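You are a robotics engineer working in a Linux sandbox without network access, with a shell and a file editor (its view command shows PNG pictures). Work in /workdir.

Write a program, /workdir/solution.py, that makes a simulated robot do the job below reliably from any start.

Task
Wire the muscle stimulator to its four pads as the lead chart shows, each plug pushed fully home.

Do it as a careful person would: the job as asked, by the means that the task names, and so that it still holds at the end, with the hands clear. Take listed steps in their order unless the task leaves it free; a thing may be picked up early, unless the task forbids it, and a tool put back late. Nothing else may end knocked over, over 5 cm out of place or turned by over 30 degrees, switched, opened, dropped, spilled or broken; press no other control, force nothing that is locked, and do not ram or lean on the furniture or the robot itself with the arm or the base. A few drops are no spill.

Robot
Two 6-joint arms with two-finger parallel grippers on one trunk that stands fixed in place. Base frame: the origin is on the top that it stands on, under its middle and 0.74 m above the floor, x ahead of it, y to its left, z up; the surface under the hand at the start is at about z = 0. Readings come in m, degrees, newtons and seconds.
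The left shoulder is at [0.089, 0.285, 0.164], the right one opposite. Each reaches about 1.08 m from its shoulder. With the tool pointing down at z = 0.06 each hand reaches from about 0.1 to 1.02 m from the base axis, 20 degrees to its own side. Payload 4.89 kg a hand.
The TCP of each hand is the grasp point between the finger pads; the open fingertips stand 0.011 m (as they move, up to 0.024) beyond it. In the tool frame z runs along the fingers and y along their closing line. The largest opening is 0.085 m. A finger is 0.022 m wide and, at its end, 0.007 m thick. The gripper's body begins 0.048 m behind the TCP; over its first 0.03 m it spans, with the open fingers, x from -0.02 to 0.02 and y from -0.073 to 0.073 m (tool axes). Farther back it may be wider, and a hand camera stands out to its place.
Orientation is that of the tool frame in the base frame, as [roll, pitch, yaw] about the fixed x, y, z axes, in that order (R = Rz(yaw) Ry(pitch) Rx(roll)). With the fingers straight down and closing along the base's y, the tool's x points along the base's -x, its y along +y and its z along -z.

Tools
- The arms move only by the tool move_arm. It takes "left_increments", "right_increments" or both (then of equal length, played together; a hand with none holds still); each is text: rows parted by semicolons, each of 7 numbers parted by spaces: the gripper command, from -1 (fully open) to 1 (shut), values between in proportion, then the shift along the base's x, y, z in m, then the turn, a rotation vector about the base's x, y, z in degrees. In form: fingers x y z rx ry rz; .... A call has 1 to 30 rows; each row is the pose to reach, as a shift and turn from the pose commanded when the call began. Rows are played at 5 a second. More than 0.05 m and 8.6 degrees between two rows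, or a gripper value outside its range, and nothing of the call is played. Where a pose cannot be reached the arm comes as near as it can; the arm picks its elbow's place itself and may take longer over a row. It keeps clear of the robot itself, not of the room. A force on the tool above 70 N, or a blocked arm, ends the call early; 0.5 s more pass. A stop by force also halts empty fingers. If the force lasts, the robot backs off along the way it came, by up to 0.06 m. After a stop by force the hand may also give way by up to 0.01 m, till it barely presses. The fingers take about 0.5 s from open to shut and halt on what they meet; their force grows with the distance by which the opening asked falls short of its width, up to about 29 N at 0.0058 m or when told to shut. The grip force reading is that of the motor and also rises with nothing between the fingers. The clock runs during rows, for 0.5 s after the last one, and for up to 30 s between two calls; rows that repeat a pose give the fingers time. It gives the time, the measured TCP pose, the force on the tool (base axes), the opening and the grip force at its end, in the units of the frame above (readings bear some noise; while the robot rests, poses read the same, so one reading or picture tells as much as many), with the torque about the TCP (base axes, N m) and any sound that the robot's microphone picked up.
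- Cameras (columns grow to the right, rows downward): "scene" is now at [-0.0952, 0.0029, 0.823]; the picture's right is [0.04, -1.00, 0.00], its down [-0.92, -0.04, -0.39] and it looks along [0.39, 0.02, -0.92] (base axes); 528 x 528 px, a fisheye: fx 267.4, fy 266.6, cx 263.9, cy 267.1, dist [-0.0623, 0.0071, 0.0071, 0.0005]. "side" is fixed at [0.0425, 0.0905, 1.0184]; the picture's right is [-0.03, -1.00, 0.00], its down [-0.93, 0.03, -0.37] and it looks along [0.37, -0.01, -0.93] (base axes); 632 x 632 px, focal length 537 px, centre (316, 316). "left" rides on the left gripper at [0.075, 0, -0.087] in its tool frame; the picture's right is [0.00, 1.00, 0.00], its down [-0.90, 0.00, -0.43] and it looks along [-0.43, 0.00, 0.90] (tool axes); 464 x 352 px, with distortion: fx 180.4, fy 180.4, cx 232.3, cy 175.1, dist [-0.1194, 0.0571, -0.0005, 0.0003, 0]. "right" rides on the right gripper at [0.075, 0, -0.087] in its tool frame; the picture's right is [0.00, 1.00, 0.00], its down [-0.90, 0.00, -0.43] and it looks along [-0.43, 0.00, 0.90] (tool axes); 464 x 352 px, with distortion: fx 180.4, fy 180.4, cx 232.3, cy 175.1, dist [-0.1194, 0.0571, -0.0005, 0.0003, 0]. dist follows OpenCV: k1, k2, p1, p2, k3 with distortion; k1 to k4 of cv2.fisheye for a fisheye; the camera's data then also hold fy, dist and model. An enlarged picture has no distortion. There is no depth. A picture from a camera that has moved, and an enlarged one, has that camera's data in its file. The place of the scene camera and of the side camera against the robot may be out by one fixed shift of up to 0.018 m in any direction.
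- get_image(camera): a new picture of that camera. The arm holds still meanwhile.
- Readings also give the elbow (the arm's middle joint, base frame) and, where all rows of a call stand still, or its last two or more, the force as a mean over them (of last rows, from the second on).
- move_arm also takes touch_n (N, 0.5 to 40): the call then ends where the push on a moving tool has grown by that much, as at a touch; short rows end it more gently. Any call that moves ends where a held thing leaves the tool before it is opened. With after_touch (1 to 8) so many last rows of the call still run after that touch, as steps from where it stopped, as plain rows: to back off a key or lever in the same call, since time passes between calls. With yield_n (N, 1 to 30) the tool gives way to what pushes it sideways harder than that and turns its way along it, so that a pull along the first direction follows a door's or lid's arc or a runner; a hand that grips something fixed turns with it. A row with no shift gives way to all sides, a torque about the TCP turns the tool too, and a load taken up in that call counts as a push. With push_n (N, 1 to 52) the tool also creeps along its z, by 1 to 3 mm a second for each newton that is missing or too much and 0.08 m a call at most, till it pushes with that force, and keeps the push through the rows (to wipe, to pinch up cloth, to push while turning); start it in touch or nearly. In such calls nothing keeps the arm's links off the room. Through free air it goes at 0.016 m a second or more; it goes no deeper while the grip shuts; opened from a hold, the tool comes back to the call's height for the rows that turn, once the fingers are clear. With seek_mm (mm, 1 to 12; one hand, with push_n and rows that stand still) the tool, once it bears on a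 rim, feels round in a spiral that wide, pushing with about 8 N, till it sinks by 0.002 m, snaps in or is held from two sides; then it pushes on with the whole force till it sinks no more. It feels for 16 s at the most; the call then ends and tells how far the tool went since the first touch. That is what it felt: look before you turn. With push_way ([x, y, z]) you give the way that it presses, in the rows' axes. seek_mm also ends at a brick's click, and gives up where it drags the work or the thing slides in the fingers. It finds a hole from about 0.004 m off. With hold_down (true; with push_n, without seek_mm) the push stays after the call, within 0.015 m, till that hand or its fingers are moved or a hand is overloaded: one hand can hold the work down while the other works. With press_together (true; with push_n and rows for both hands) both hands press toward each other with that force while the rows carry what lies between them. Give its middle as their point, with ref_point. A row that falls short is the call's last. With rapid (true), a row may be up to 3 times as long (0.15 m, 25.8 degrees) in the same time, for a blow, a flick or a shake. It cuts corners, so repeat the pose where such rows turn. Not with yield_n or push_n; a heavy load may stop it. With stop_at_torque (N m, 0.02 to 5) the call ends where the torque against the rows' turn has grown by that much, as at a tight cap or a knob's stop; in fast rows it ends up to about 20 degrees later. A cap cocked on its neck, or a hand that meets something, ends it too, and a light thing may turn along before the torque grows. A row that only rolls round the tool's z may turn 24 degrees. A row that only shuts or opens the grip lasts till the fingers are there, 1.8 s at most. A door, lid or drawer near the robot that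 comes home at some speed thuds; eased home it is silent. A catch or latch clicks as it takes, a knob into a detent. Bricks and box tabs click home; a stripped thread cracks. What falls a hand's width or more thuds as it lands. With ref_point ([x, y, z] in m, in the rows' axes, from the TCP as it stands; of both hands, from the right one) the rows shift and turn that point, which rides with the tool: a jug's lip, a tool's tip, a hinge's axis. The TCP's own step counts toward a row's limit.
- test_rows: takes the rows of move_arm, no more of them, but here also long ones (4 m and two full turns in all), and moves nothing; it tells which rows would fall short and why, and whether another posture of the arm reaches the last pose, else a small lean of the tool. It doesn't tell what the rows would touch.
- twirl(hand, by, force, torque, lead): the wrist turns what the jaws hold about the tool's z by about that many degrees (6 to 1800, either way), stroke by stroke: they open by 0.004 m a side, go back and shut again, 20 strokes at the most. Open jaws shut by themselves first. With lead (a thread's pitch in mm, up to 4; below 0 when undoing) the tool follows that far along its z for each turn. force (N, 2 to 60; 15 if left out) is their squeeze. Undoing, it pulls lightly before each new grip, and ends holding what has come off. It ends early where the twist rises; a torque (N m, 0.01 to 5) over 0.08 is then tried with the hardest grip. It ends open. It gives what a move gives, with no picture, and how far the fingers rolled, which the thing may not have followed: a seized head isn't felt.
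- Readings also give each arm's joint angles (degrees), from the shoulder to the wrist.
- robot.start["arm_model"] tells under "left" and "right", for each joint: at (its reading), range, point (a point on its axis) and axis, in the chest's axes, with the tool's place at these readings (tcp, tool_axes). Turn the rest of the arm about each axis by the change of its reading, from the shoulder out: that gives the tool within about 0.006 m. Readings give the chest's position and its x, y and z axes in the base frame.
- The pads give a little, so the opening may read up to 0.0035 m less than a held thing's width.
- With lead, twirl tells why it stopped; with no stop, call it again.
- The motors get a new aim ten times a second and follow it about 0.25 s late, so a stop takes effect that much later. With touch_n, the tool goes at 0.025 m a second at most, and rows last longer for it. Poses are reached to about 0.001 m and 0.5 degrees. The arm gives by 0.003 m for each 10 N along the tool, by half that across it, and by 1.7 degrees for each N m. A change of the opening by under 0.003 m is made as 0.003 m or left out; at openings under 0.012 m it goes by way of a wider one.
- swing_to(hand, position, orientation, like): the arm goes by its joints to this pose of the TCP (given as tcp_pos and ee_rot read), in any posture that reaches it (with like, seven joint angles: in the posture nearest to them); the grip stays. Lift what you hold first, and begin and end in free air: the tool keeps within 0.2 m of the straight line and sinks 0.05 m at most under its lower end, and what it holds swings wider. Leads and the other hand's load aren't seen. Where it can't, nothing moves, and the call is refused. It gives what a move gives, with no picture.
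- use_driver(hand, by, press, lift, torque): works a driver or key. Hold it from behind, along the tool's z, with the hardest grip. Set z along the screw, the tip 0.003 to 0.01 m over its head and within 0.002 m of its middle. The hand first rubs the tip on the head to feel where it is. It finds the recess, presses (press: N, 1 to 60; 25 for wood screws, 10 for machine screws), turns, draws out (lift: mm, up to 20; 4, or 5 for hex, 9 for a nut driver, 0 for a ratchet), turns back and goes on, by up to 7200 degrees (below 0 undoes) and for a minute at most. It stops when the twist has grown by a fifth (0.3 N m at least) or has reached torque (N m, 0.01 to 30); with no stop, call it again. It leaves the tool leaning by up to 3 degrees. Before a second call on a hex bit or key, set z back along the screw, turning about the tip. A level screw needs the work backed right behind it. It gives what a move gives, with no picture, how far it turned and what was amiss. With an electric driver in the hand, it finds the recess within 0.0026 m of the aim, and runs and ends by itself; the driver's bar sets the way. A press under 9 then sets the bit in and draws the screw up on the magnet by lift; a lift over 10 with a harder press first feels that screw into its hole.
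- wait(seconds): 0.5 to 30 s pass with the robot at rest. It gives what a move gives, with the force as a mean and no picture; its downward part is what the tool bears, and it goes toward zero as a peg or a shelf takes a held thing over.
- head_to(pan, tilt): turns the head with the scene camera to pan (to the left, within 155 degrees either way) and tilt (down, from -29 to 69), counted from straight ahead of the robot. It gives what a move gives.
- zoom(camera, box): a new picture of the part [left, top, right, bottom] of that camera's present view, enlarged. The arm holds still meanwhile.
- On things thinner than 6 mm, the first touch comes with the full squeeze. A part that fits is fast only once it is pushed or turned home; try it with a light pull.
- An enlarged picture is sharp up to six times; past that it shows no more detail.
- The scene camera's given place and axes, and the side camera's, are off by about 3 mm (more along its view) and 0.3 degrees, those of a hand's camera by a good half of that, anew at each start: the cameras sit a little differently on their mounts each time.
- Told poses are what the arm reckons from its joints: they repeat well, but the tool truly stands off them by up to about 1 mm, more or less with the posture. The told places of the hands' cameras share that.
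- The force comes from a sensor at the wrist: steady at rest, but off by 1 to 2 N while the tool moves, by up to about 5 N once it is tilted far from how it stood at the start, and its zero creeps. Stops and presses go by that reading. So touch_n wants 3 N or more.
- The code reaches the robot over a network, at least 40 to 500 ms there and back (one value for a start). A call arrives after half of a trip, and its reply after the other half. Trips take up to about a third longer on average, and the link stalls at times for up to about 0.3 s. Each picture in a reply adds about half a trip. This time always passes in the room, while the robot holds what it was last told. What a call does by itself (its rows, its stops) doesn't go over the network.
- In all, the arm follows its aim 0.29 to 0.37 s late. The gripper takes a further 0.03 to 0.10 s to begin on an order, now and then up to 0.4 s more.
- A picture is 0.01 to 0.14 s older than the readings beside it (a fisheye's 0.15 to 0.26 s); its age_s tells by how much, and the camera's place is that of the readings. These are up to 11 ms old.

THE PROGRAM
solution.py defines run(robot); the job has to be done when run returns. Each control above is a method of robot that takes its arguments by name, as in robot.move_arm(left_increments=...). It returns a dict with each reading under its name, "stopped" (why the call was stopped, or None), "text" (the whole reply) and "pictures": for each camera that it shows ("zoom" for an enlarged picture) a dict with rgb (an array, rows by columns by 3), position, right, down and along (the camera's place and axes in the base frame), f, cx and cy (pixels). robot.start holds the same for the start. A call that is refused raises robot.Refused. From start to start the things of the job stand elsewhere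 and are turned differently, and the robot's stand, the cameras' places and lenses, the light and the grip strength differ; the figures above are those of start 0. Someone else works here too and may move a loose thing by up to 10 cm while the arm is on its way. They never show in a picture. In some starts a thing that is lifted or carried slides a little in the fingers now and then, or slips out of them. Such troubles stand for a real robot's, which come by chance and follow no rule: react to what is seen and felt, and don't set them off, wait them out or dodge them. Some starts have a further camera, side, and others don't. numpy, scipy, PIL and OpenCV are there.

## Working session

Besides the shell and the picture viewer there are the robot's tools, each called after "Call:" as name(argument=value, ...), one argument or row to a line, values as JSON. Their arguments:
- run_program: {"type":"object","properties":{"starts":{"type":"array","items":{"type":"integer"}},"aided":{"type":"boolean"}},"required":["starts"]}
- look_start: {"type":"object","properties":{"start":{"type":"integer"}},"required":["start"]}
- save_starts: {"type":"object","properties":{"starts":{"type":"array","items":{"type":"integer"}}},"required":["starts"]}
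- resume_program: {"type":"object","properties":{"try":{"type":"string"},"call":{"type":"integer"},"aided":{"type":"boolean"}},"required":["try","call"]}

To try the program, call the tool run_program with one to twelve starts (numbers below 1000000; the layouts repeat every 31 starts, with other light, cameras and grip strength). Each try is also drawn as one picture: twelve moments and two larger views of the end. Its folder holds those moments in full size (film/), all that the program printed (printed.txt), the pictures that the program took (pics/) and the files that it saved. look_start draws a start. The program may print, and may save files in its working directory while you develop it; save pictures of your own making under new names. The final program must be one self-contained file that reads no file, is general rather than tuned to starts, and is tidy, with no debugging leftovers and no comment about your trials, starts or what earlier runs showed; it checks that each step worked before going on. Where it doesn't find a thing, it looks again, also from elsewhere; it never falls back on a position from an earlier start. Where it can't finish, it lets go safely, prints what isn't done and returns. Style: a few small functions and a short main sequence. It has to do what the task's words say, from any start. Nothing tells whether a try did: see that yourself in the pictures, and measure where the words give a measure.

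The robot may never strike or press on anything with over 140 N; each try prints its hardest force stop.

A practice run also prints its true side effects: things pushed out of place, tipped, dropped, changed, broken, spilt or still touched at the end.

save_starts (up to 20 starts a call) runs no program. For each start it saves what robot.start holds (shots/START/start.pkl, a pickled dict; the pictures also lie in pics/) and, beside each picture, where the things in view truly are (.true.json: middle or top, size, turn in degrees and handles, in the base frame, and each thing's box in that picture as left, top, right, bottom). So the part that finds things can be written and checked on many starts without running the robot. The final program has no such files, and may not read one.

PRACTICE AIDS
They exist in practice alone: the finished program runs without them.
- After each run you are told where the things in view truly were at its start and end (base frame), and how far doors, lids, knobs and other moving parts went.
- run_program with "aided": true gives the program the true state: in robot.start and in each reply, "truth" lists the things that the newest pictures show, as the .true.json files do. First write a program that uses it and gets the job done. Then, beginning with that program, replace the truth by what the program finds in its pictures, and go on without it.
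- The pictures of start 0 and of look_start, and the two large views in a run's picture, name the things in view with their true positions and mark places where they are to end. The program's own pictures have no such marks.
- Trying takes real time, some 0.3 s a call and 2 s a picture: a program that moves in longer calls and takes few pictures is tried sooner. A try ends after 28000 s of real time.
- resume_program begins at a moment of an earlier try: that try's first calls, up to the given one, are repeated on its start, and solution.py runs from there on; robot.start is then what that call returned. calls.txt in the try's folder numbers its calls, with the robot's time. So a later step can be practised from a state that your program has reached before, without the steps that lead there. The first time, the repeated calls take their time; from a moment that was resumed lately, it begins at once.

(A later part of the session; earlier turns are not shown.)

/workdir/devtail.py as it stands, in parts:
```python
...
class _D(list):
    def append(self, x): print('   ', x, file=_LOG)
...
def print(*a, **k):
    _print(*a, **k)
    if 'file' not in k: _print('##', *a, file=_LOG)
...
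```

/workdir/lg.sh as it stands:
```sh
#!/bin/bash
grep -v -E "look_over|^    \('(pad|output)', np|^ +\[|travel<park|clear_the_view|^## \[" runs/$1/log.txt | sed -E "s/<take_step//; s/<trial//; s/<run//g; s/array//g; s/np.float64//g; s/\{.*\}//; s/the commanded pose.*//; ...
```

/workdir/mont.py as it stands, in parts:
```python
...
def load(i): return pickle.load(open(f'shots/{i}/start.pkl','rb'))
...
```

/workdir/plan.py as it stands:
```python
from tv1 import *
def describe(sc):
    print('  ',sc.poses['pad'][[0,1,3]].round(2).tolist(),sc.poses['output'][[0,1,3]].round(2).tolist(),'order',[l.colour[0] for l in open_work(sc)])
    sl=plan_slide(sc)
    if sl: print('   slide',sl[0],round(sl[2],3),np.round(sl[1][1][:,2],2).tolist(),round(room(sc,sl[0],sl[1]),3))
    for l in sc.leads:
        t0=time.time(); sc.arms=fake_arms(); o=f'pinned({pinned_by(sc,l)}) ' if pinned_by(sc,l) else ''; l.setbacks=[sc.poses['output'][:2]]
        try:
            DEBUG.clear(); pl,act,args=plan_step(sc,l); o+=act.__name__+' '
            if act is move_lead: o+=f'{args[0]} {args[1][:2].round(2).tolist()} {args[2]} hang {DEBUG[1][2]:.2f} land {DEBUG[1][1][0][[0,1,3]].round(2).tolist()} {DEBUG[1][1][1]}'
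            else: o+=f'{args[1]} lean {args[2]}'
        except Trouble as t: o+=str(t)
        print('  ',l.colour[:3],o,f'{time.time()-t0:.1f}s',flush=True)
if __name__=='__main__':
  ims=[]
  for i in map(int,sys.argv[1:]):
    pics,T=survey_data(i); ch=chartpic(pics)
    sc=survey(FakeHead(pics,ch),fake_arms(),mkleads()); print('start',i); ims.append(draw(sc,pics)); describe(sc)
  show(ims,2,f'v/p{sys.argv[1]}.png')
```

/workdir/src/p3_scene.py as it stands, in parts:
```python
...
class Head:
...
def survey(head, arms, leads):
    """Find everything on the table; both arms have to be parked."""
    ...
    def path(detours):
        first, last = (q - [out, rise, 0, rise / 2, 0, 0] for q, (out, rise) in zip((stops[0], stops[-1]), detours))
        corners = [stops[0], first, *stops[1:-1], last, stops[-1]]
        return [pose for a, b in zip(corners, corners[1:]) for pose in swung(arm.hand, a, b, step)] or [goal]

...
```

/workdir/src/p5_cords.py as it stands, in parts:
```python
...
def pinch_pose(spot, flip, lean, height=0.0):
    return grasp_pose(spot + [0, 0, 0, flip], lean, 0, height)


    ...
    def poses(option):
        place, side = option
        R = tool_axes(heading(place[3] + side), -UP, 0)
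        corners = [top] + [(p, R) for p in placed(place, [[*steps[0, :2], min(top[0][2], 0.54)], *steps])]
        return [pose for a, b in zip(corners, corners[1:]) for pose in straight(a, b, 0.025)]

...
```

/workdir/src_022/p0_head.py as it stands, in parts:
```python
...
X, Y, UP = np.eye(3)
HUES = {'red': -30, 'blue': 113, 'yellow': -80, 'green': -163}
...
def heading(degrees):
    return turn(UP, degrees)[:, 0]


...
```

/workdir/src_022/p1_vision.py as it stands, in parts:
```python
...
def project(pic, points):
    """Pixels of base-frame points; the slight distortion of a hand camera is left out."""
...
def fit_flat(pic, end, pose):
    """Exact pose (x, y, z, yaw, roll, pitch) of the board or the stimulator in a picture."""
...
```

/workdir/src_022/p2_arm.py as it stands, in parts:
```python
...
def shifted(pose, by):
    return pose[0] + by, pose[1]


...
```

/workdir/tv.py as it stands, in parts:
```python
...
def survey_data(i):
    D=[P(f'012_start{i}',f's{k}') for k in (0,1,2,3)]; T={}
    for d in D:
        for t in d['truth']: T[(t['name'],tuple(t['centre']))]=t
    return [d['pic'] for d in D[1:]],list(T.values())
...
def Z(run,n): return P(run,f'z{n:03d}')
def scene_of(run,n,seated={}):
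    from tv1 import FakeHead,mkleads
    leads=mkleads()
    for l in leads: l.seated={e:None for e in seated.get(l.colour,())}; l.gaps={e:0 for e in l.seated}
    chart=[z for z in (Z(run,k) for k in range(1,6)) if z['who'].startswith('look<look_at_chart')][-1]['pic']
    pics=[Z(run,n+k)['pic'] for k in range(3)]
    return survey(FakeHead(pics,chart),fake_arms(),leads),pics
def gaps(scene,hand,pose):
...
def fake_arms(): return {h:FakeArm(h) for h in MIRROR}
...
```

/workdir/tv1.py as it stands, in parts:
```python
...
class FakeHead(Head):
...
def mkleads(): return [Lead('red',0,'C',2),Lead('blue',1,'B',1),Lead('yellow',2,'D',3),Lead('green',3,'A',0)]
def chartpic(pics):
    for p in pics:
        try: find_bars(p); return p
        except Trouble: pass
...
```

```bash
cd /workdir; for s in 2 11 14 10; do echo == $s; ./lg.sh 023_start$s 200 | grep -v -E "travel<|come_down|look<"| cut -c1-200 | head -48; done
```

```text
== 2
    ('pinch', 'left', ([  0.2175,   0.619 ,   0.    , 170.    ]), (0, 20), ([0.1826, 0.6244]), 'output')
    ('landing', (([0.14, 0.02, 0.  , 0.  ]), 180), (0.03533421138073799))
    ('work', 'green', ['pad', 'output'], 'move_lead', ([  0.2175,   0.619 ,   0.    , 170.    ]), '')
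20 t40 grip<take<pinch l [0.216  0.6086 0.0262] [180, -20, 176] F [0.1, -0.2, 0.5] w 0.0024 25.6   
    ('flat', (0.98), ([ 0.3472,  0.4955,  0.0015, -1.5935,  0.3159, -0.0589]))
25 t54 tip_up<move_lead r [0.3444 0.418  0.1195] [-180, -15, 88] F [0.8, -0.1, 0.1] w 0.0116 0.0   
26 t58 bear_down<bear_down<tip_up r [0.3441 0.4119 0.1001] [180, -17, 88] F [0.1, 20.0, 31.7] w 0.0116 0.5   
27 z011 bear_down<tip_up<move_lead right real 98
28 t60 move_lead l [0.2157 0.6083 0.0494] [180, -20, 176] F [1.1, -0.3, -0.5] w 0.0024 26.1 oF [0.3, 16.8, 31.4]  row 2 (left hand): TOUCH; the c
29 t62 move_lead l [0.2157 0.6089 0.041 ] [-180, -20, 176] F [-0.9, -0.2, 0.6] w 0.0024 25.5 oF [0.4, 16.9, 31.6]  
30 t63 grip<let_go<move_lead l [0.2156 0.6088 0.0416] [-180, -20, 176] F [-0.2, 0.0, 0.2] w 0.0256 0.1 oF [-0.1, 16.6, 31.8]  
31 t65 let_go<move_lead l [0.2299 0.6082 0.1393] [-180, -20, 176] F [-0.7, 0.5, -0.5] w 0.0256 0.1 oF [-0.1, 16.4, 31.3]  
32 t69 bear_down<bear_down<move_lead r [0.3457 0.4141 0.0996] [-180, -14, 88] F [-3.7, -19.8, 31.9] w 0.0125 2.2   
33 z012 bear_down<move_lead right real 120
34 t71 ease_off<move_lead r [0.3452 0.3916 0.1573] [-180, -12, 88] F [0.5, 0.1, -0.6] w 0.0116 0.1   
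## green lead: it does not come up freely
    ('pinch', 'left', ([  0.2265,   0.664 ,   0.    , 170.    ]), (0, -20), ([0.1811, 0.6709]), 'output')
    ('landing', (([ 0.4 , -0.06,  0.  ,  0.  ]), 180), (0.0459403529658835))
    ('work', 'green', ['pad', 'output'], 'move_lead', ([  0.2265,   0.664 ,   0.    , 170.    ]), '')
## green lead: there is no room for the hand
    ('pinch', 'left', ([  0.243 ,   0.6115,   0.    , 170.    ]), (0, 0), ([0.1811, 0.6709]), 'output')
    ('landing', (([0.14, 0.02, 0.  , 0.  ]), 180), (0.08578563168242172))
    ('work', 'green', ['pad', 'output'], 'move_lead', ([  0.243 ,   0.6115,   0.    , 170.    ]), '')
## green lead: there is no room for the hand
    ('pinch', 'right', ([ 0.15  ,  0.1765,  0.    , 40.    ]), (0, 0), ([0.1162, 0.1493]), 'pad')
    ('landing', (([0.14, 0.08, 0.  , 0.  ]), 0), (0.04341753515874047))
    ('work', 'red', ['pad', 'output'], 'move_lead', ([ 0.15  ,  0.1765,  0.    , 40.    ]), '')
63 t168 grip<take<pinch r [0.1521 0.1767 0.0241] [-180, 0, 40] F [0.1, -0.8, 3.1] w 0.0032 10.9   
64 t190 move_lead r [0.15   0.1768 0.5434] [-180, 0, 40] F [-0.2, -0.2, 0.1] w 0.0032 11.0   
65 t195 move_lead r [0.3434 0.1104 0.2934] [-180, 0, 0] F [-0.2, -0.6, 0.0] w 0.0032 10.8   
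66 t200 move_lead r [0.1834 0.05   0.0362] [-180, 0, 0] F [0.3, -0.1, 0.6] w 0.0032 11.0   
67 t201 grip<let_go<move_lead r [0.1832 0.0492 0.0362] [-180, 0, 0] F [0.4, 0.2, 0.6] w 0.026 0.1   
68 t203 let_go<move_lead r [0.1831 0.0494 0.1363] [-180, 0, 0] F [0.0, -0.2, -0.1] w 0.026 0.0   
== 11
    ('pinch', 'left', ([  0.24,   0.43,   0.  , 160.  ]), (0, 20), ([0.1916, 0.4414]), 'output')
    ('landing', (([   0.42,    0.14,    0.  , -105.  ]), 180), (0.049740571279543365))
    ('work', 'green', ['pad', 'output'], 'move_lead', ([  0.24,   0.43,   0.  , 160.  ]), '')
20 t34 grip<take<pinch l [0.2361 0.4242 0.0264] [-180, -20, 169] F [0.2, 0.1, 0.5] w 0.0028 24.9   
    ('flat', (0.82), ([ 0.338 ,  0.3951,  0.    ,  1.2709,  0.2448, -0.1121]))
24 t45 tip_up<move_lead r [0.3408 0.3045 0.1186] [-180, -45, 91] F [2.6, -1.4, 0.7] w 0.0123 0.1   
25 t49 bear_down<bear_down<tip_up r [0.3411 0.2961 0.0982] [180, -47, 92] F [0.7, 17.0, 32.0] w 0.0123 0.6   
26 z011 bear_down<tip_up<move_lead right real 86
27 t50 move_lead l [0.237  0.4239 0.0442] [180, -20, 169] F [-1.2, -0.1, 0.6] w 0.0028 25.0 oF [1.0, 16.1, 32.0]  row 1 (left hand): TOUCH; the c
28 t51 move_lead l [0.2352 0.4249 0.0408] [180, -20, 169] F [0.0, -0.4, -0.4] w 0.0028 24.7 oF [1.2, 16.6, 32.2]  
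29 t52 grip<let_go<move_lead l [0.2352 0.4249 0.041 ] [180, -20, 169] F [-0.5, 0.1, 0.7] w 0.0255 0.0 oF [1.4, 16.3, 32.0]  
30 t54 let_go<move_lead l [0.2488 0.4217 0.1378] [180, -20, 169] F [-1.4, 0.1, -0.7] w 0.0255 0.1 oF [1.1, 16.4, 32.0]  
31 t58 bear_down<bear_down<move_lead r [0.3415 0.2999 0.0986] [180, -46, 92] F [0.6, -15.6, 31.2] w 0.0077 3.7   
32 z012 bear_down<move_lead right real 102
33 t60 ease_off<move_lead r [0.3413 0.2522 0.142 ] [180, -43, 91] F [2.5, -1.2, -0.1] w 0.0119 0.1   row 3 (right hand): the held thing left the tool; 
## green lead: it does not come up freely
    ('pinch', 'left', ([  0.237 ,   0.4795,   0.    , 170.    ]), (0, 20), ([0.2006, 0.4864]), 'output')
    ('landing', (([  0.12,   0.2 ,   0.  , -90.  ]), 135), (0.03706593224052055))
    ('work', 'green', ['pad', 'output'], 'move_lead', ([  0.237 ,   0.4795,   0.    , 170.    ]), '')
45 t89 grip<take<pinch l [0.2364 0.472  0.027 ] [180, -20, 167] F [-0.1, -0.4, 1.8] w 0.0032 20.8   
    ('flat', (0.91), ([ 0.3379,  0.3952, -0.0004,  1.2976,  0.3061, -0.0291]))
49 t100 tip_up<move_lead r [0.3402 0.3047 0.1187] [-180, -45, 91] F [2.6, -1.4, 1.7] w 0.0119 0.0   
50 t104 bear_down<bear_down<tip_up r [0.3407 0.2914 0.0984] [180, -47, 92] F [1.9, 17.5, 33.1] w 0.0119 0.0   
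51 z018 bear_down<tip_up<move_lead right real 175
52 t114 move_lead l [0.2359 0.4745 0.2367] [180, -20, 168] F [-1.0, -0.3, 0.3] w 0.0028 21.1 oF [1.8, 13.4, 31.3]  row 8 (left hand): TOUCH; the c
53 t122 move_lead l [0.2358 0.4725 0.0411] [-180, -20, 167] F [-1.5, 0.1, 0.5] w 0.0028 21.0 oF [0.8, 11.4, 32.0]  
54 t123 grip<let_go<move_lead l [0.2358 0.4724 0.0413] [-180, -20, 167] F [-1.1, -0.2, 0.5] w 0.0259 0.1 oF [1.1, 11.3, 32.0]  
55 t125 let_go<move_lead l [0.2494 0.469  0.1389] [180, -20, 167] F [-0.6, 0.2, 0.1] w 0.0259 0.0 oF [1.5, 11.5, 32.1]  
56 t130 bear_down<bear_down<move_lead r [0.3408 0.2999 0.0989] [180, -45, 92] F [-0.8, -14.5, 32.1] w 0.0091 4.1   
57 z019 bear_down<move_lead right real 236
58 t131 ease_off<move_lead r [0.3413 0.2617 0.1332] [-180, -43, 92] F [2.5, -0.7, 1.0] w 0.0119 0.0   row 3 (right hand): the held thing left the tool; 
## green lead: it does not come up freely
    ('pinch', 'left', ([  0.252 ,   0.3985,   0.    , 160.    ]), (20, 20), ([0.1802, 0.4385]), 'output')
    ('landing', (([   0.42,    0.12,    0.  , -105.  ]), 180), (0.08221658681528018))
    ('work', 'green', ['pad', 'output'], 'move_lead', ([  0.252 ,   0.3985,   0.    , 160.    ]), '')
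## green lead: something lies in the way of the fingers
70 t159 grip<let_go<withdraw l [0.2454 0.3953 0.0286] [180, -20, -180] F [-0.7, 0.3, 0.7] w 0.0259 0.1   
71 t160 let_go<withdraw l [0.2585 0.3954 0.1264] [180, -20, -180] F [-0.7, 0.3, -0.1] w 0.0259 0.1   
    ('work', 'red', ['pad', 'output'], 'plug_in', ([  0.189 ,  -0.0065,   0.    , 170.    ]), ('left', 48))
    ('plug', 1.0, ([-3.2436,  0.623 ,  1.5619,  0.5362,  0.0942, -0.0691]))
    ('hold', ([-0.0041, -0.    ,  0.0205]), ([0.6992, 0.    , 0.7149]))
82 t178 grip<take<pick_plug l [ 0.2007 -0.0076  0.0246] [-180, -48, 173] F [-2.2, -1.8, 1.4] w 0.0119 25.1   
83 t179 pick_plug<plug_in l [ 0.2003 -0.0075  0.1046] [-180, -48, 173] F [-1.5, -1.2, -1.0] w 0.0119 24.6   
    ('plug', 0.66, ([ 0.0196, -0.1404,  0.0062,  0.008 ,  0.2396, -0.0888]))
    ('flat', (0.92), ([ 0.2616,  0.155 ,  0.0014, -3.68  ,  0.1967, -0.2397]))
88 t188 take_aim<plug_in l [0.2447 0.2054 0.1093] [-180, 44, 15] F [-0.9, -0.5, 0.5] w 0.0119 24.7   
    ('flat', (0.9), ([ 0.262 ,  0.1545,  0.0022, -3.6719,  0.1171, -0.2824]))
    ('plug', 0.51, ([-0.3656, -0.1349, -0.1141, -0.0043,  0.2656, -0.0591]))
== 14
    ('pinch', 'left', ([  0.2475,   0.5425,   0.    , 140.    ]), (-20, -35), ([0.1905, 0.529 ]), 'output')
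    ('landing', (([   0.18,   -0.02,    0.  , -105.  ]), 180), (0.058576872569299915))
    ('work', 'green', ['pad', 'output'], 'move_lead', ([  0.2475,   0.5425,   0.    , 140.    ]), '')
20 t46 grip<take<pinch l [0.2346 0.5333 0.0259] [180, 35, 126] F [-1.7, -1.1, 4.8] w 0.0015 40.9   
    ('flat', (0.92), ([ 0.3332,  0.4408,  0.001 ,  1.979 , -0.1165, -0.001 ]))
25 t60 tip_up<move_lead r [0.3361 0.3568 0.1204] [180, -30, 92] F [0.8, 0.0, 0.2] w 0.0122 0.1 oF [-1.5, -0.9, 4.6]  
26 t64 bear_down<bear_down<tip_up r [0.3368 0.3478 0.1009] [180, -32, 92] F [-2.2, 14.2, 29.6] w 0.0125 0.9   
27 z011 bear_down<tip_up<move_lead right real 106
28 t66 move_lead l [0.235  0.5331 0.0487] [-180, 35, 126] F [-0.4, -1.4, -1.1] w 0.0015 40.6 oF [-1.7, 14.4, 31.5]  
29 t67 move_lead l [0.2348 0.5335 0.0408] [180, 35, 126] F [-0.7, -0.4, 0.7] w 0.0015 40.4 oF [-2.0, 14.2, 31.8]  
30 t68 grip<let_go<move_lead l [0.2348 0.5336 0.0411] [180, 35, 126] F [-0.9, -0.5, 1.0] w 0.0255 0.0 oF [-2.1, 14.3, 31.8]  
31 t70 let_go<move_lead l [0.2214 0.5526 0.0904] [180, 35, 126] F [-0.5, -1.1, -0.6] w 0.0255 0.1 oF [-1.9, 13.6, 31.7]  
32 t73 bear_down<bear_down<move_lead r [0.3377 0.3526 0.1016] [180, -30, 92] F [-1.9, -17.9, 33.4] w 0.0129 1.9   
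33 z012 bear_down<move_lead right real 126
34 t75 ease_off<move_lead r [0.3382 0.3177 0.1541] [180, -28, 92] F [0.8, -0.1, 0.4] w 0.0122 0.0   
## green lead: it does not come up freely
38 t88 grip<let_go<withdraw l [0.2215 0.5526 0.09  ] [180, 35, 126] F [-0.6, -1.2, -0.7] w 0.0255 0.1   
39 t90 let_go<withdraw l [0.2073 0.5708 0.1512] [180, 35, 126] F [-0.9, -1.1, -0.9] w 0.0255 0.1   
    ('pinch', 'left', ([  0.2085,   0.583 ,   0.    , 290.    ]), (180, -20), ([0.2102, 0.5783]), 'output')
    ('landing', (([ 0.46, -0.08,  0.  , 45.  ]), 0), (0.004999999999999973))
    ('work', 'green', ['pad', 'output'], 'move_lead', ([  0.2085,   0.583 ,   0.    , 290.    ]), '')
## green lead: there is no room for the hand
    ('pinch', 'left', ([  0.1995,   0.523 ,   0.    , 140.    ]), (20, 35), ([0.2102, 0.5768]), 'output')
    ('landing', (([  0.12,   0.22,   0.  , -90.  ]), 180), (0.054857193053778786))
    ('work', 'green', ['pad', 'output'], 'move_lead', ([  0.1995,   0.523 ,   0.    , 140.    ]), '')
## green lead: something lies in the way of the fingers
58 t184 grip<let_go<withdraw l [0.2025 0.5074 0.0373] [-180, -35, 163] F [-0.4, 1.0, 0.0] w 0.0255 0.0   
59 t186 let_go<withdraw l [0.2238 0.5004 0.1302] [180, -35, 163] F [0.4, 1.3, -1.2] w 0.0255 0.1   
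    ('pinch', 'left', ([ 0.1695,  0.1675,  0.    , 90.    ]), (0, 0), ([0.1262, 0.126 ]), 'pad')
    ('landing', (([ 0.14,  0.04,  0.  , 90.  ]), 0), (0.05999791585943585))
    ('work', 'red', ['pad', 'output'], 'move_lead', ([ 0.1695,  0.1675,  0.    , 90.    ]), '')
69 t206 grip<take<pinch l [0.1612 0.1675 0.0244] [-180, 0, 90] F [-0.5, 1.0, 0.3] w 0.0023 41.4   
70 t231 move_lead l [0.1695 0.1678 0.6226] [-180, 0, 90] F [-0.1, 0.3, -0.8] w 0.0023 40.5   
71 t236 move_lead l [0.1107 0.2087 0.3109] [-180, 0, 90] F [-1.2, 0.4, -0.2] w 0.0023 40.9   
72 t240 move_lead l [0.1698 0.1004 0.036 ] [-180, 0, 90] F [0.2, 0.5, 0.3] w 0.0023 40.8   
73 t241 grip<let_go<move_lead l [0.1697 0.1004 0.0359] [-180, 0, 90] F [0.0, 0.4, 0.4] w 0.0262 0.1   
74 t243 let_go<move_lead l [0.1702 0.1001 0.1359] [-180, 0, 90] F [0.0, 0.4, -0.2] w 0.0262 0.0   
== 10
    ('pinch', 'left', ([0.189, 0.259, 0.   , 0.   ]), (180, 35), ([0.1225, 0.256 ]), 'output')
    ('landing', (([ 0.24, -0.22,  0.  , 30.  ]), 180), (0.06656763477847175))
    ('work', 'green', ['pad', 'output'], 'move_lead', ([0.189, 0.259, 0.   , 0.   ]), '')
19 t32 grip<take<pinch l [0.1946 0.2554 0.026 ] [180, -35, -177] F [0.0, 0.0, 1.2] w 0.002 29.7   
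    ('flat', (0.93), ([ 0.3699,  0.1929, -0.0049, -5.5626,  0.507 ,  0.0324]))
23 t43 tip_up<move_lead r [0.3616 0.1087 0.1198] [180, -30, 84] F [0.9, -0.2, 1.0] w 0.0125 0.0   
24 t47 bear_down<bear_down<tip_up r [0.3613 0.1005 0.1003] [180, -32, 84] F [2.3, 16.7, 32.0] w 0.0129 1.2   
25 z011 bear_down<tip_up<move_lead right real 74
26 t50 move_lead l [0.1962 0.2554 0.0543] [180, -35, -177] F [3.4, -0.6, 0.6] w 0.002 30.0 oF [0.4, 14.6, 32.3]  row 2 (left hand): TOUCH; the c
27 t51 move_lead l [0.1939 0.2555 0.0407] [-180, -35, -177] F [3.4, 0.0, 1.1] w 0.002 29.7 oF [1.2, 15.6, 31.9]  
28 t52 grip<let_go<move_lead l [0.1938 0.2556 0.0408] [180, -35, -177] F [0.5, -0.2, 1.8] w 0.0261 0.0 oF [0.9, 14.9, 32.1]  
29 t54 let_go<move_lead l [0.2165 0.2568 0.1333] [180, -35, -177] F [0.4, 0.1, 0.1] w 0.0261 0.0 oF [1.6, 14.8, 32.4]  
30 t59 bear_down<bear_down<move_lead r [0.3624 0.1061 0.1005] [180, -30, 84] F [-4.1, -13.6, 30.7] w 0.0082 0.8   
31 z012 bear_down<move_lead right real 95
32 t61 ease_off<move_lead r [0.358  0.0707 0.1574] [-180, -28, 84] F [1.0, -0.3, 0.2] w 0.0121 0.0   
## green lead: it does not come up freely
    ('pinch', 'left', ([0.159 , 0.2575, 0.    , 0.    ]), (160, 35), ([0.1225, 0.256 ]), 'output')
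    ('landing', (([ 0.24, -0.22,  0.  , 30.  ]), 180), (0.036530808915215665))
    ('work', 'green', ['pad', 'output'], 'move_lead', ([0.159 , 0.2575, 0.    , 0.    ]), '')
43 t87 grip<take<pinch l [0.1657 0.2518 0.0262] [180, -35, 163] F [0.5, -1.3, 0.5] w 0.0023 30.2   
    ('flat', (0.92), ([ 0.37  ,  0.1938, -0.0037, -5.6389,  0.3725,  0.0137]))
47 t98 tip_up<move_lead r [0.3609 0.1042 0.1191] [180, -45, 85] F [1.7, -0.3, 1.5] w 0.0121 0.1   
48 t102 bear_down<bear_down<tip_up r [0.361  0.0889 0.0985] [180, -47, 85] F [1.0, 16.6, 34.2] w 0.0121 0.6   
49 z018 bear_down<tip_up<move_lead right real 159
50 t108 move_lead l [0.1652 0.2528 0.1424] [180, -35, 162] F [0.3, -0.3, -0.4] w 0.0023 30.0 oF [2.1, 15.1, 30.6]  row 5 (left hand): TOUCH; the c
51 t113 move_lead l [0.1653 0.2522 0.0413] [180, -35, 163] F [0.3, -0.2, 1.0] w 0.0023 29.3 oF [-1.5, 0.0, 35.3]  
52 t115 grip<let_go<move_lead l [0.1653 0.2522 0.0414] [180, -35, 163] F [0.3, 0.1, 0.7] w 0.0265 0.0 oF [0.4, 5.7, 31.6]  
53 t117 let_go<move_lead l [0.1873 0.2448 0.1344] [180, -35, 163] F [0.2, -0.3, 0.2] w 0.0265 0.0 oF [0.4, 5.3, 32.5]  
54 t121 bear_down<bear_down<move_lead r [0.3625 0.0987 0.0989] [179, -45, 85] F [-1.7, -18.8, 32.4] w 0.0129 1.7   
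55 z019 bear_down<move_lead right real 195
56 t123 ease_off<move_lead r [0.3564 0.052  0.1474] [180, -43, 84] F [1.5, 0.0, 0.7] w 0.0121 0.1   
## green lead: it does not come up freely
    ('pinch', 'left', ([  0.2415,   0.295 ,   0.    , 170.    ]), (0, 20), ([0.1151, 0.3031]), 'output')
    ('landing', (([ 0.24, -0.22,  0.  , 30.  ]), 180), (0.1266852915058406))
    ('work', 'green', ['pad', 'output'], 'move_lead', ([  0.2415,   0.295 ,   0.    , 170.    ]), '')
67 t152 grip<take<pinch l [0.2391 0.2889 0.0265] [180, -20, 170] F [-0.2, -0.3, 0.9] w 0.0023 29.5   
    ('flat', (0.92), ([ 0.3696,  0.1924, -0.0051, -5.505 ,  0.3419,  0.0502]))
71 t162 tip_up<move_lead r [0.3616 0.1083 0.1199] [-180, -30, 84] F [0.6, -0.1, 0.6] w 0.0121 0.1   
72 t167 bear_down<bear_down<tip_up r [0.361  0.0924 0.1005] [180, -32, 85] F [1.3, 16.3, 31.8] w 0.0121 0.4   
73 z025 bear_down<tip_up<move_lead right real 261
74 t191 move_lead l [0.2384 0.2957 0.5896] [-180, -20, 170] F [-0.2, 0.0, -0.4] w 0.0023 30.1 oF [1.9, 12.1, 32.3]  
75 t196 bear_down<bear_down<move_lead r [0.3629 0.1039 0.1004] [180, -30, 85] F [0.1, -14.6, 29.3] w 0.0129 1.6   
76 t197 bear_down<bear_down<move_lead r [0.3633 0.1075 0.1003] [180, -30, 85] F [-2.6, -11.0, 30.0] w 0.0086 2.7   
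77 z026 bear_down<move_lead right real 332
78 t200 ease_off<move_lead r [0.3588 0.0712 0.1561] [-180, -28, 85] F [1.3, 0.3, 0.1] w 0.0117 0.1   
81 t212 move_lead l [ 0.225  -0.1944  0.5396] [180, 0, -150] F [-0.3, 0.4, 0.0] w 0.0023 29.6   
82 t217 move_lead l [ 0.4231 -0.097   0.181 ] [-180, 0, -150] F [-0.4, 0.4, 0.5] w 0.0023 30.0   
83 t220 move_lead l [ 0.3641 -0.1827  0.036 ] [-180, 0, -150] F [0.1, -0.1, 1.3] w 0.0023 30.0   
```

```bash
cd /workdir && sed -n 26,31p runs/023_start14/calls.txt | cut -c1-300; cat > /tmp/a.py <<'E'
import sys; sys.path.insert(0,'/workdir')
from plan import *
np.set_printoptions(precision=3)
sc,pics=scene_of(f'023_start14',6)
pose=np.array([0.2346,0.5333,0.0259]),Rotation.from_euler('xyz',[180,35,126],degrees=True).as_matrix()
for z in (0,0.02,0.05,0.1,0.15,0.2,0.3,0.4,0.5,0.6): print(z,gaps(sc,'left',shifted(pose,z*UP)))
s=pickle.load(open('shots/0/start.pkl','rb'))
for k,v in s['arm_model']['left'].items(): print(k,v)
sc,pics=scene_of(f'023_start2',6)
for spot,st in (([0.2265,0.664,0,170],(0,-20)),([0.2165,0.656,0,176],(0,-20)),([0.243,0.6115,0,170],(0,0)),([0.238,0.605,0,176],(0,0))):
    print(gaps(sc,'left',pinch_pose(np.array(spot),*st)))
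E
python /tmp/a.py
cat > /tmp/b.py <<'E'
import sys; sys.path.insert(0,'/workdir')
from tv1 import *
np.set_printoptions(precision=1)
def err(pics,T):
    sc=survey(FakeHead(pics,chartpic(pics)),fake_arms(),mkleads()); E=[]
    for c in HUES:
        tp=np.array([t['centre'] for t in T if t['name']==c+' plug'])
        for p in sc.plugs[c]:
            if len(tp):
                k=np.linalg.norm(tp[:,:2]-p[:2],axis=1).argmin(); d=p[:2]-tp[k,:2]+0.002*heading(p[3])[:2]*0
                if np.linalg.norm(d)<0.035: E.append(d)
    st=[t for t in T if 'stim' in t['name']]
    return sc,np.array(E)*1e3,(sc.poses['output'][:2]-st[0]['centre'][:2])*1e3 if st else None
for i in range(0,11):
    pics,T=survey_data(i); sc,E,S=err(pics,T)
    b=[t for t in T if t['name']=='pad board'][0]
    pic=min(pics,key=lambda p:np.linalg.norm(project(p,sc.poses['pad'][:3])-[p['cx'],p['cy']]) if 0 else np.linalg.norm(project(p,sc.poses['pad'][:3])-np.array(p['rgb'].shape[1::-1])/2))
    f=fit_flat(pic,'pad',sc.poses['pad']); sh=np.r_[b['centre'][:2],0]-f[:3]
    _,E2,S2=err([dict(p,position=p['position']+sh) for p in pics],T)
    print(i,'shift',sh*1e3,'before',E.mean(0),np.linalg.norm(E,axis=1).max().round(1),S,'after',E2.mean(0),np.linalg.norm(E2,axis=1).max().round(1),S2,flush=True)
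E
python /tmp/b.py
```

```text
26 63.5 s move_arm
27 63.7 s zoom
28 65.6 s move_arm
29 66.8 s move_arm
30 68.1 s move_arm
31 69.5 s move_arm
0 ([-101, -21, 157, 104, 76, -159], [201, 32, 176, 26, 192, 209, 8, 69, 150, 412, 226])
0.02 ([-101, -25, 155, 97, 76, -159], [201, 52, 175, 26, 188, 204, 0, 61, 148, 387, 202])
0.05 ([-101, -31, 152, 89, 76, -159], [201, 82, 173, 26, 183, 199, -13, 49, 145, 362, 177])
0.1 ([-101, -36, 145, 77, 76, -159], [201, 132, 172, 45, 178, 194, -28, 32, 140, 340, 155])
0.15 ([-101, -39, 139, 67, 76, -159], [201, 169, 172, 86, 176, 191, -35, 23, 134, 332, 144])
0.2 ([-101, -40, 132, 59, 76, -159], [201, 169, 171, 113, 175, 190, -17, 20, 128, 329, 141])
0.3 ([-101, -38, 117, 46, 76, -159], [201, 170, 172, 114, 176, 191, 61, 60, 117, 333, 146])
0.4 ([-101, -34, 100, 33, 76, -159], [201, 172, 173, 116, 180, 196, 155, 106, 105, 348, 163])
0.5 ([-101, -27, 80, 21, 76, -159], [201, 176, 174, 120, 186, 203, 252, 130, 93, 378, 193])
0.6 ([-101, -17, 55, 6, 76, -159], [201, 180, 177, 124, 195, 212, 350, 97, 73, 435, 247])
at [-12.14, -11.95, 0.0, 106.28, 94.35, 89.95, -12.06]
range [[-170.0, 170.0], [-95.0, 112.0], [0.0, 0.0], [2.0, 164.0], [-66.0, 273.0], [-170.0, 170.0], [-175.0, 175.0]]
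point [[0.06, 0.42, 0.0], [0.089, 0.2851, 0.0], [0.089, 0.2851, 0.0], [-0.0246, 0.3947, 0.4158], [0.3576, 0.4768, 0.3862], [0.3843, 0.3527, 0.3862], [0.4821, 0.3736, 0.2862]]
axis [[0.0, 0.0, -1.0], [-0.2103, 0.9776, 0.0], [0.0, 0.0, 0.0], [-0.2103, 0.9776, 0.0], [0.2103, -0.9776, 0.0], [0.9776, 0.2103, 0.0002], [-0.0004, 0.0008, 1.0]]
slides [False, False, False, False, False, False, False]
tcp [0.4821, 0.3735, 0.1442]
tool_axes [[-1.0, -0.0014, -0.0004], [-0.0014, 1.0, -0.0008], [0.0004, -0.0008, -1.0]]
([-101, -14, 156, 135, 71, -112], [196, 33, 220, 77, 176, 186, 20, 122, 150, 455, 266])
None
([-77, -16, 157, 142, 90, -87], [253, 32, 220, 41, 164, 162, 12, 121, 140, 434, 238])
NoneTraceback (most recent call last):
  File "/tmp/b.py", line 16, in <module>
    b=[t for t in T if t['name']=='pad board'][0]
      ~~~~~~~~~~~~~~~~~~~~~~~~~~~~~~~~~~~~~~~~^^^
IndexError: list index out of range
```

```bash
cd /workdir && cat > /tmp/b.py <<'E'
import sys; sys.path.insert(0,'/workdir')
from tv1 import *
np.set_printoptions(precision=1)
def err(pics,T):
    sc=survey(FakeHead(pics,chartpic(pics)),fake_arms(),mkleads()); E=[]
    for c in HUES:
        tp=np.array([t['centre'] for t in T if t['name']==c+' plug'])
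        for p in sc.plugs[c]:
            if len(tp):
                k=np.linalg.norm(tp[:,:2]-p[:2],axis=1).argmin(); d=p[:2]-tp[k,:2]
                if np.linalg.norm(d)<0.035: E.append(d)
    st=[t for t in T if 'stim' in t['name']]
    return sc,np.array(E)*1e3,(sc.poses['output'][:2]-st[0]['centre'][:2])*1e3 if st else None
import glob
for run in sys.argv[1:]:
    zs=[Z(run,k) for k in range(1,9)]; T=[t for z in zs for t in z['truth'] or []]
    pics=[z['pic'] for z in zs[5:8]]; sc,E,S=err(pics,T)
    b=[t for t in T if t['name']=='pad board']
    if not b: print(run,'no board'); continue
    f=fit_flat(zs[4]['pic'],'pad',sc.poses['pad']); sh=np.r_[b[0]['centre'][:2],0]-f[:3]
    _,E2,S2=err([dict(p,position=p['position']+sh) for p in pics],T)
    print(run,'shift',sh*1e3,'before',E.mean(0),np.linalg.norm(E,axis=1).max().round(1),S,'after',E2.mean(0),np.linalg.norm(E2,axis=1).max().round(1),S2,flush=True)
E
(python /tmp/b.py 022_start{2,6,7,11} > /tmp/o1 2>&1 & python /tmp/b.py 022_start{14,17} 023_start10 > /tmp/o2 2>&1; wait); cat /tmp/o1 /tmp/o2
```

```text
022_start2 no board
022_start6 no board
022_start7 no board
022_start11 no board
022_start14 no board
022_start17 no board
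023_start10 no board
```

```bash
cd /workdir && python - <<'E'
import pickle,glob,json
for k in range(1,9):
    z=pickle.load(open(f'runs/022_start11/z{k:03d}.pkl','rb')); print(k,z['who'],[t['name'] for t in z['truth'] or []])
for s in (2,6,7,10,11,14,17):
    for f in glob.glob(f'shots/{s}/pics/*.true.json')+glob.glob(f'shots/{s}/*.true.json'):
        d=json.load(open(f)); d=d if isinstance(d,list) else d.get('things',d)
        b=[t for t in d if t['name']=='pad board']
        if b: print(s,f,b[0]['centre'])
E
```

```text
1 look<look_over<look_at_chart ['red lead', 'red plug', 'red plug', 'blue lead', 'blue plug', 'blue plug', 'yellow lead', 'yellow plug', 'yellow plug', 'green lead', 'green plug', 'green plug']
2 look<look_at_chart<read_wiring ['red lead', 'red plug', 'red plug', 'blue lead', 'blue plug', 'blue plug', 'yellow lead', 'yellow plug', 'yellow plug', 'green lead', 'green plug', 'green plug']
3 look<look_over<read_wiring ['red lead', 'red plug', 'red plug', 'blue lead', 'blue plug', 'blue plug', 'yellow lead', 'yellow plug', 'yellow plug', 'green lead', 'green plug', 'green plug']
4 look<look_over<read_wiring ['red lead', 'red plug', 'red plug', 'blue lead', 'blue plug', 'blue plug', 'yellow lead', 'yellow plug', 'yellow plug', 'green lead', 'green plug', 'green plug']
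5 look<read_wiring<trial ['red lead', 'red plug', 'red plug', 'blue lead', 'blue plug', 'blue plug', 'yellow lead', 'yellow plug', 'yellow plug', 'green lead', 'green plug', 'green plug']
6 look<look_over<survey ['red lead', 'red plug', 'red plug', 'blue lead', 'blue plug', 'blue plug', 'yellow lead', 'yellow plug', 'yellow plug', 'green lead', 'green plug', 'green plug']
7 look<look_over<survey ['red lead', 'red plug', 'red plug', 'blue lead', 'blue plug', 'blue plug', 'yellow lead', 'yellow plug', 'yellow plug', 'green lead', 'green plug', 'green plug']
8 look<look_over<survey ['red lead', 'red plug', 'red plug', 'blue lead', 'blue plug', 'blue plug', 'yellow lead', 'yellow plug', 'yellow plug', 'green lead', 'green plug', 'green plug']
6 shots/6/pics/000_side.true.json [0.243, 0.255, 0.014]
6 shots/6/pics/000_scene.true.json [0.243, 0.255, 0.014]
6 shots/6/pics/000_right.true.json [0.243, 0.255, 0.014]
6 shots/6/pics/000_left.true.json [0.243, 0.255, 0.014]
7 shots/7/pics/000_side.true.json [0.229, 0.149, 0.014]
7 shots/7/pics/000_scene.true.json [0.229, 0.149, 0.014]
7 shots/7/pics/000_right.true.json [0.229, 0.149, 0.014]
7 shots/7/pics/000_left.true.json [0.229, 0.149, 0.014]
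10 shots/10/pics/000_side.true.json [0.207, -0.01, 0.014]
10 shots/10/pics/000_scene.true.json [0.207, -0.01, 0.014]
10 shots/10/pics/000_right.true.json [0.207, -0.01, 0.014]
10 shots/10/pics/000_left.true.json [0.207, -0.01, 0.014]
11 shots/11/pics/000_side.true.json [0.261, 0.154, 0.014]
11 shots/11/pics/000_scene.true.json [0.261, 0.154, 0.014]
11 shots/11/pics/000_right.true.json [0.261, 0.154, 0.014]
11 shots/11/pics/000_left.true.json [0.261, 0.154, 0.014]
14 shots/14/pics/000_side.true.json [0.272, 0.195, 0.014]
14 shots/14/pics/000_scene.true.json [0.272, 0.195, 0.014]
14 shots/14/pics/000_right.true.json [0.272, 0.195, 0.014]
14 shots/14/pics/000_left.true.json [0.272, 0.195, 0.014]
17 shots/17/pics/000_side.true.json [0.295, 0.204, 0.015]
17 shots/17/pics/000_scene.true.json [0.295, 0.204, 0.015]
17 shots/17/pics/000_right.true.json [0.295, 0.204, 0.015]
17 shots/17/pics/000_left.true.json [0.295, 0.204, 0.015]
```

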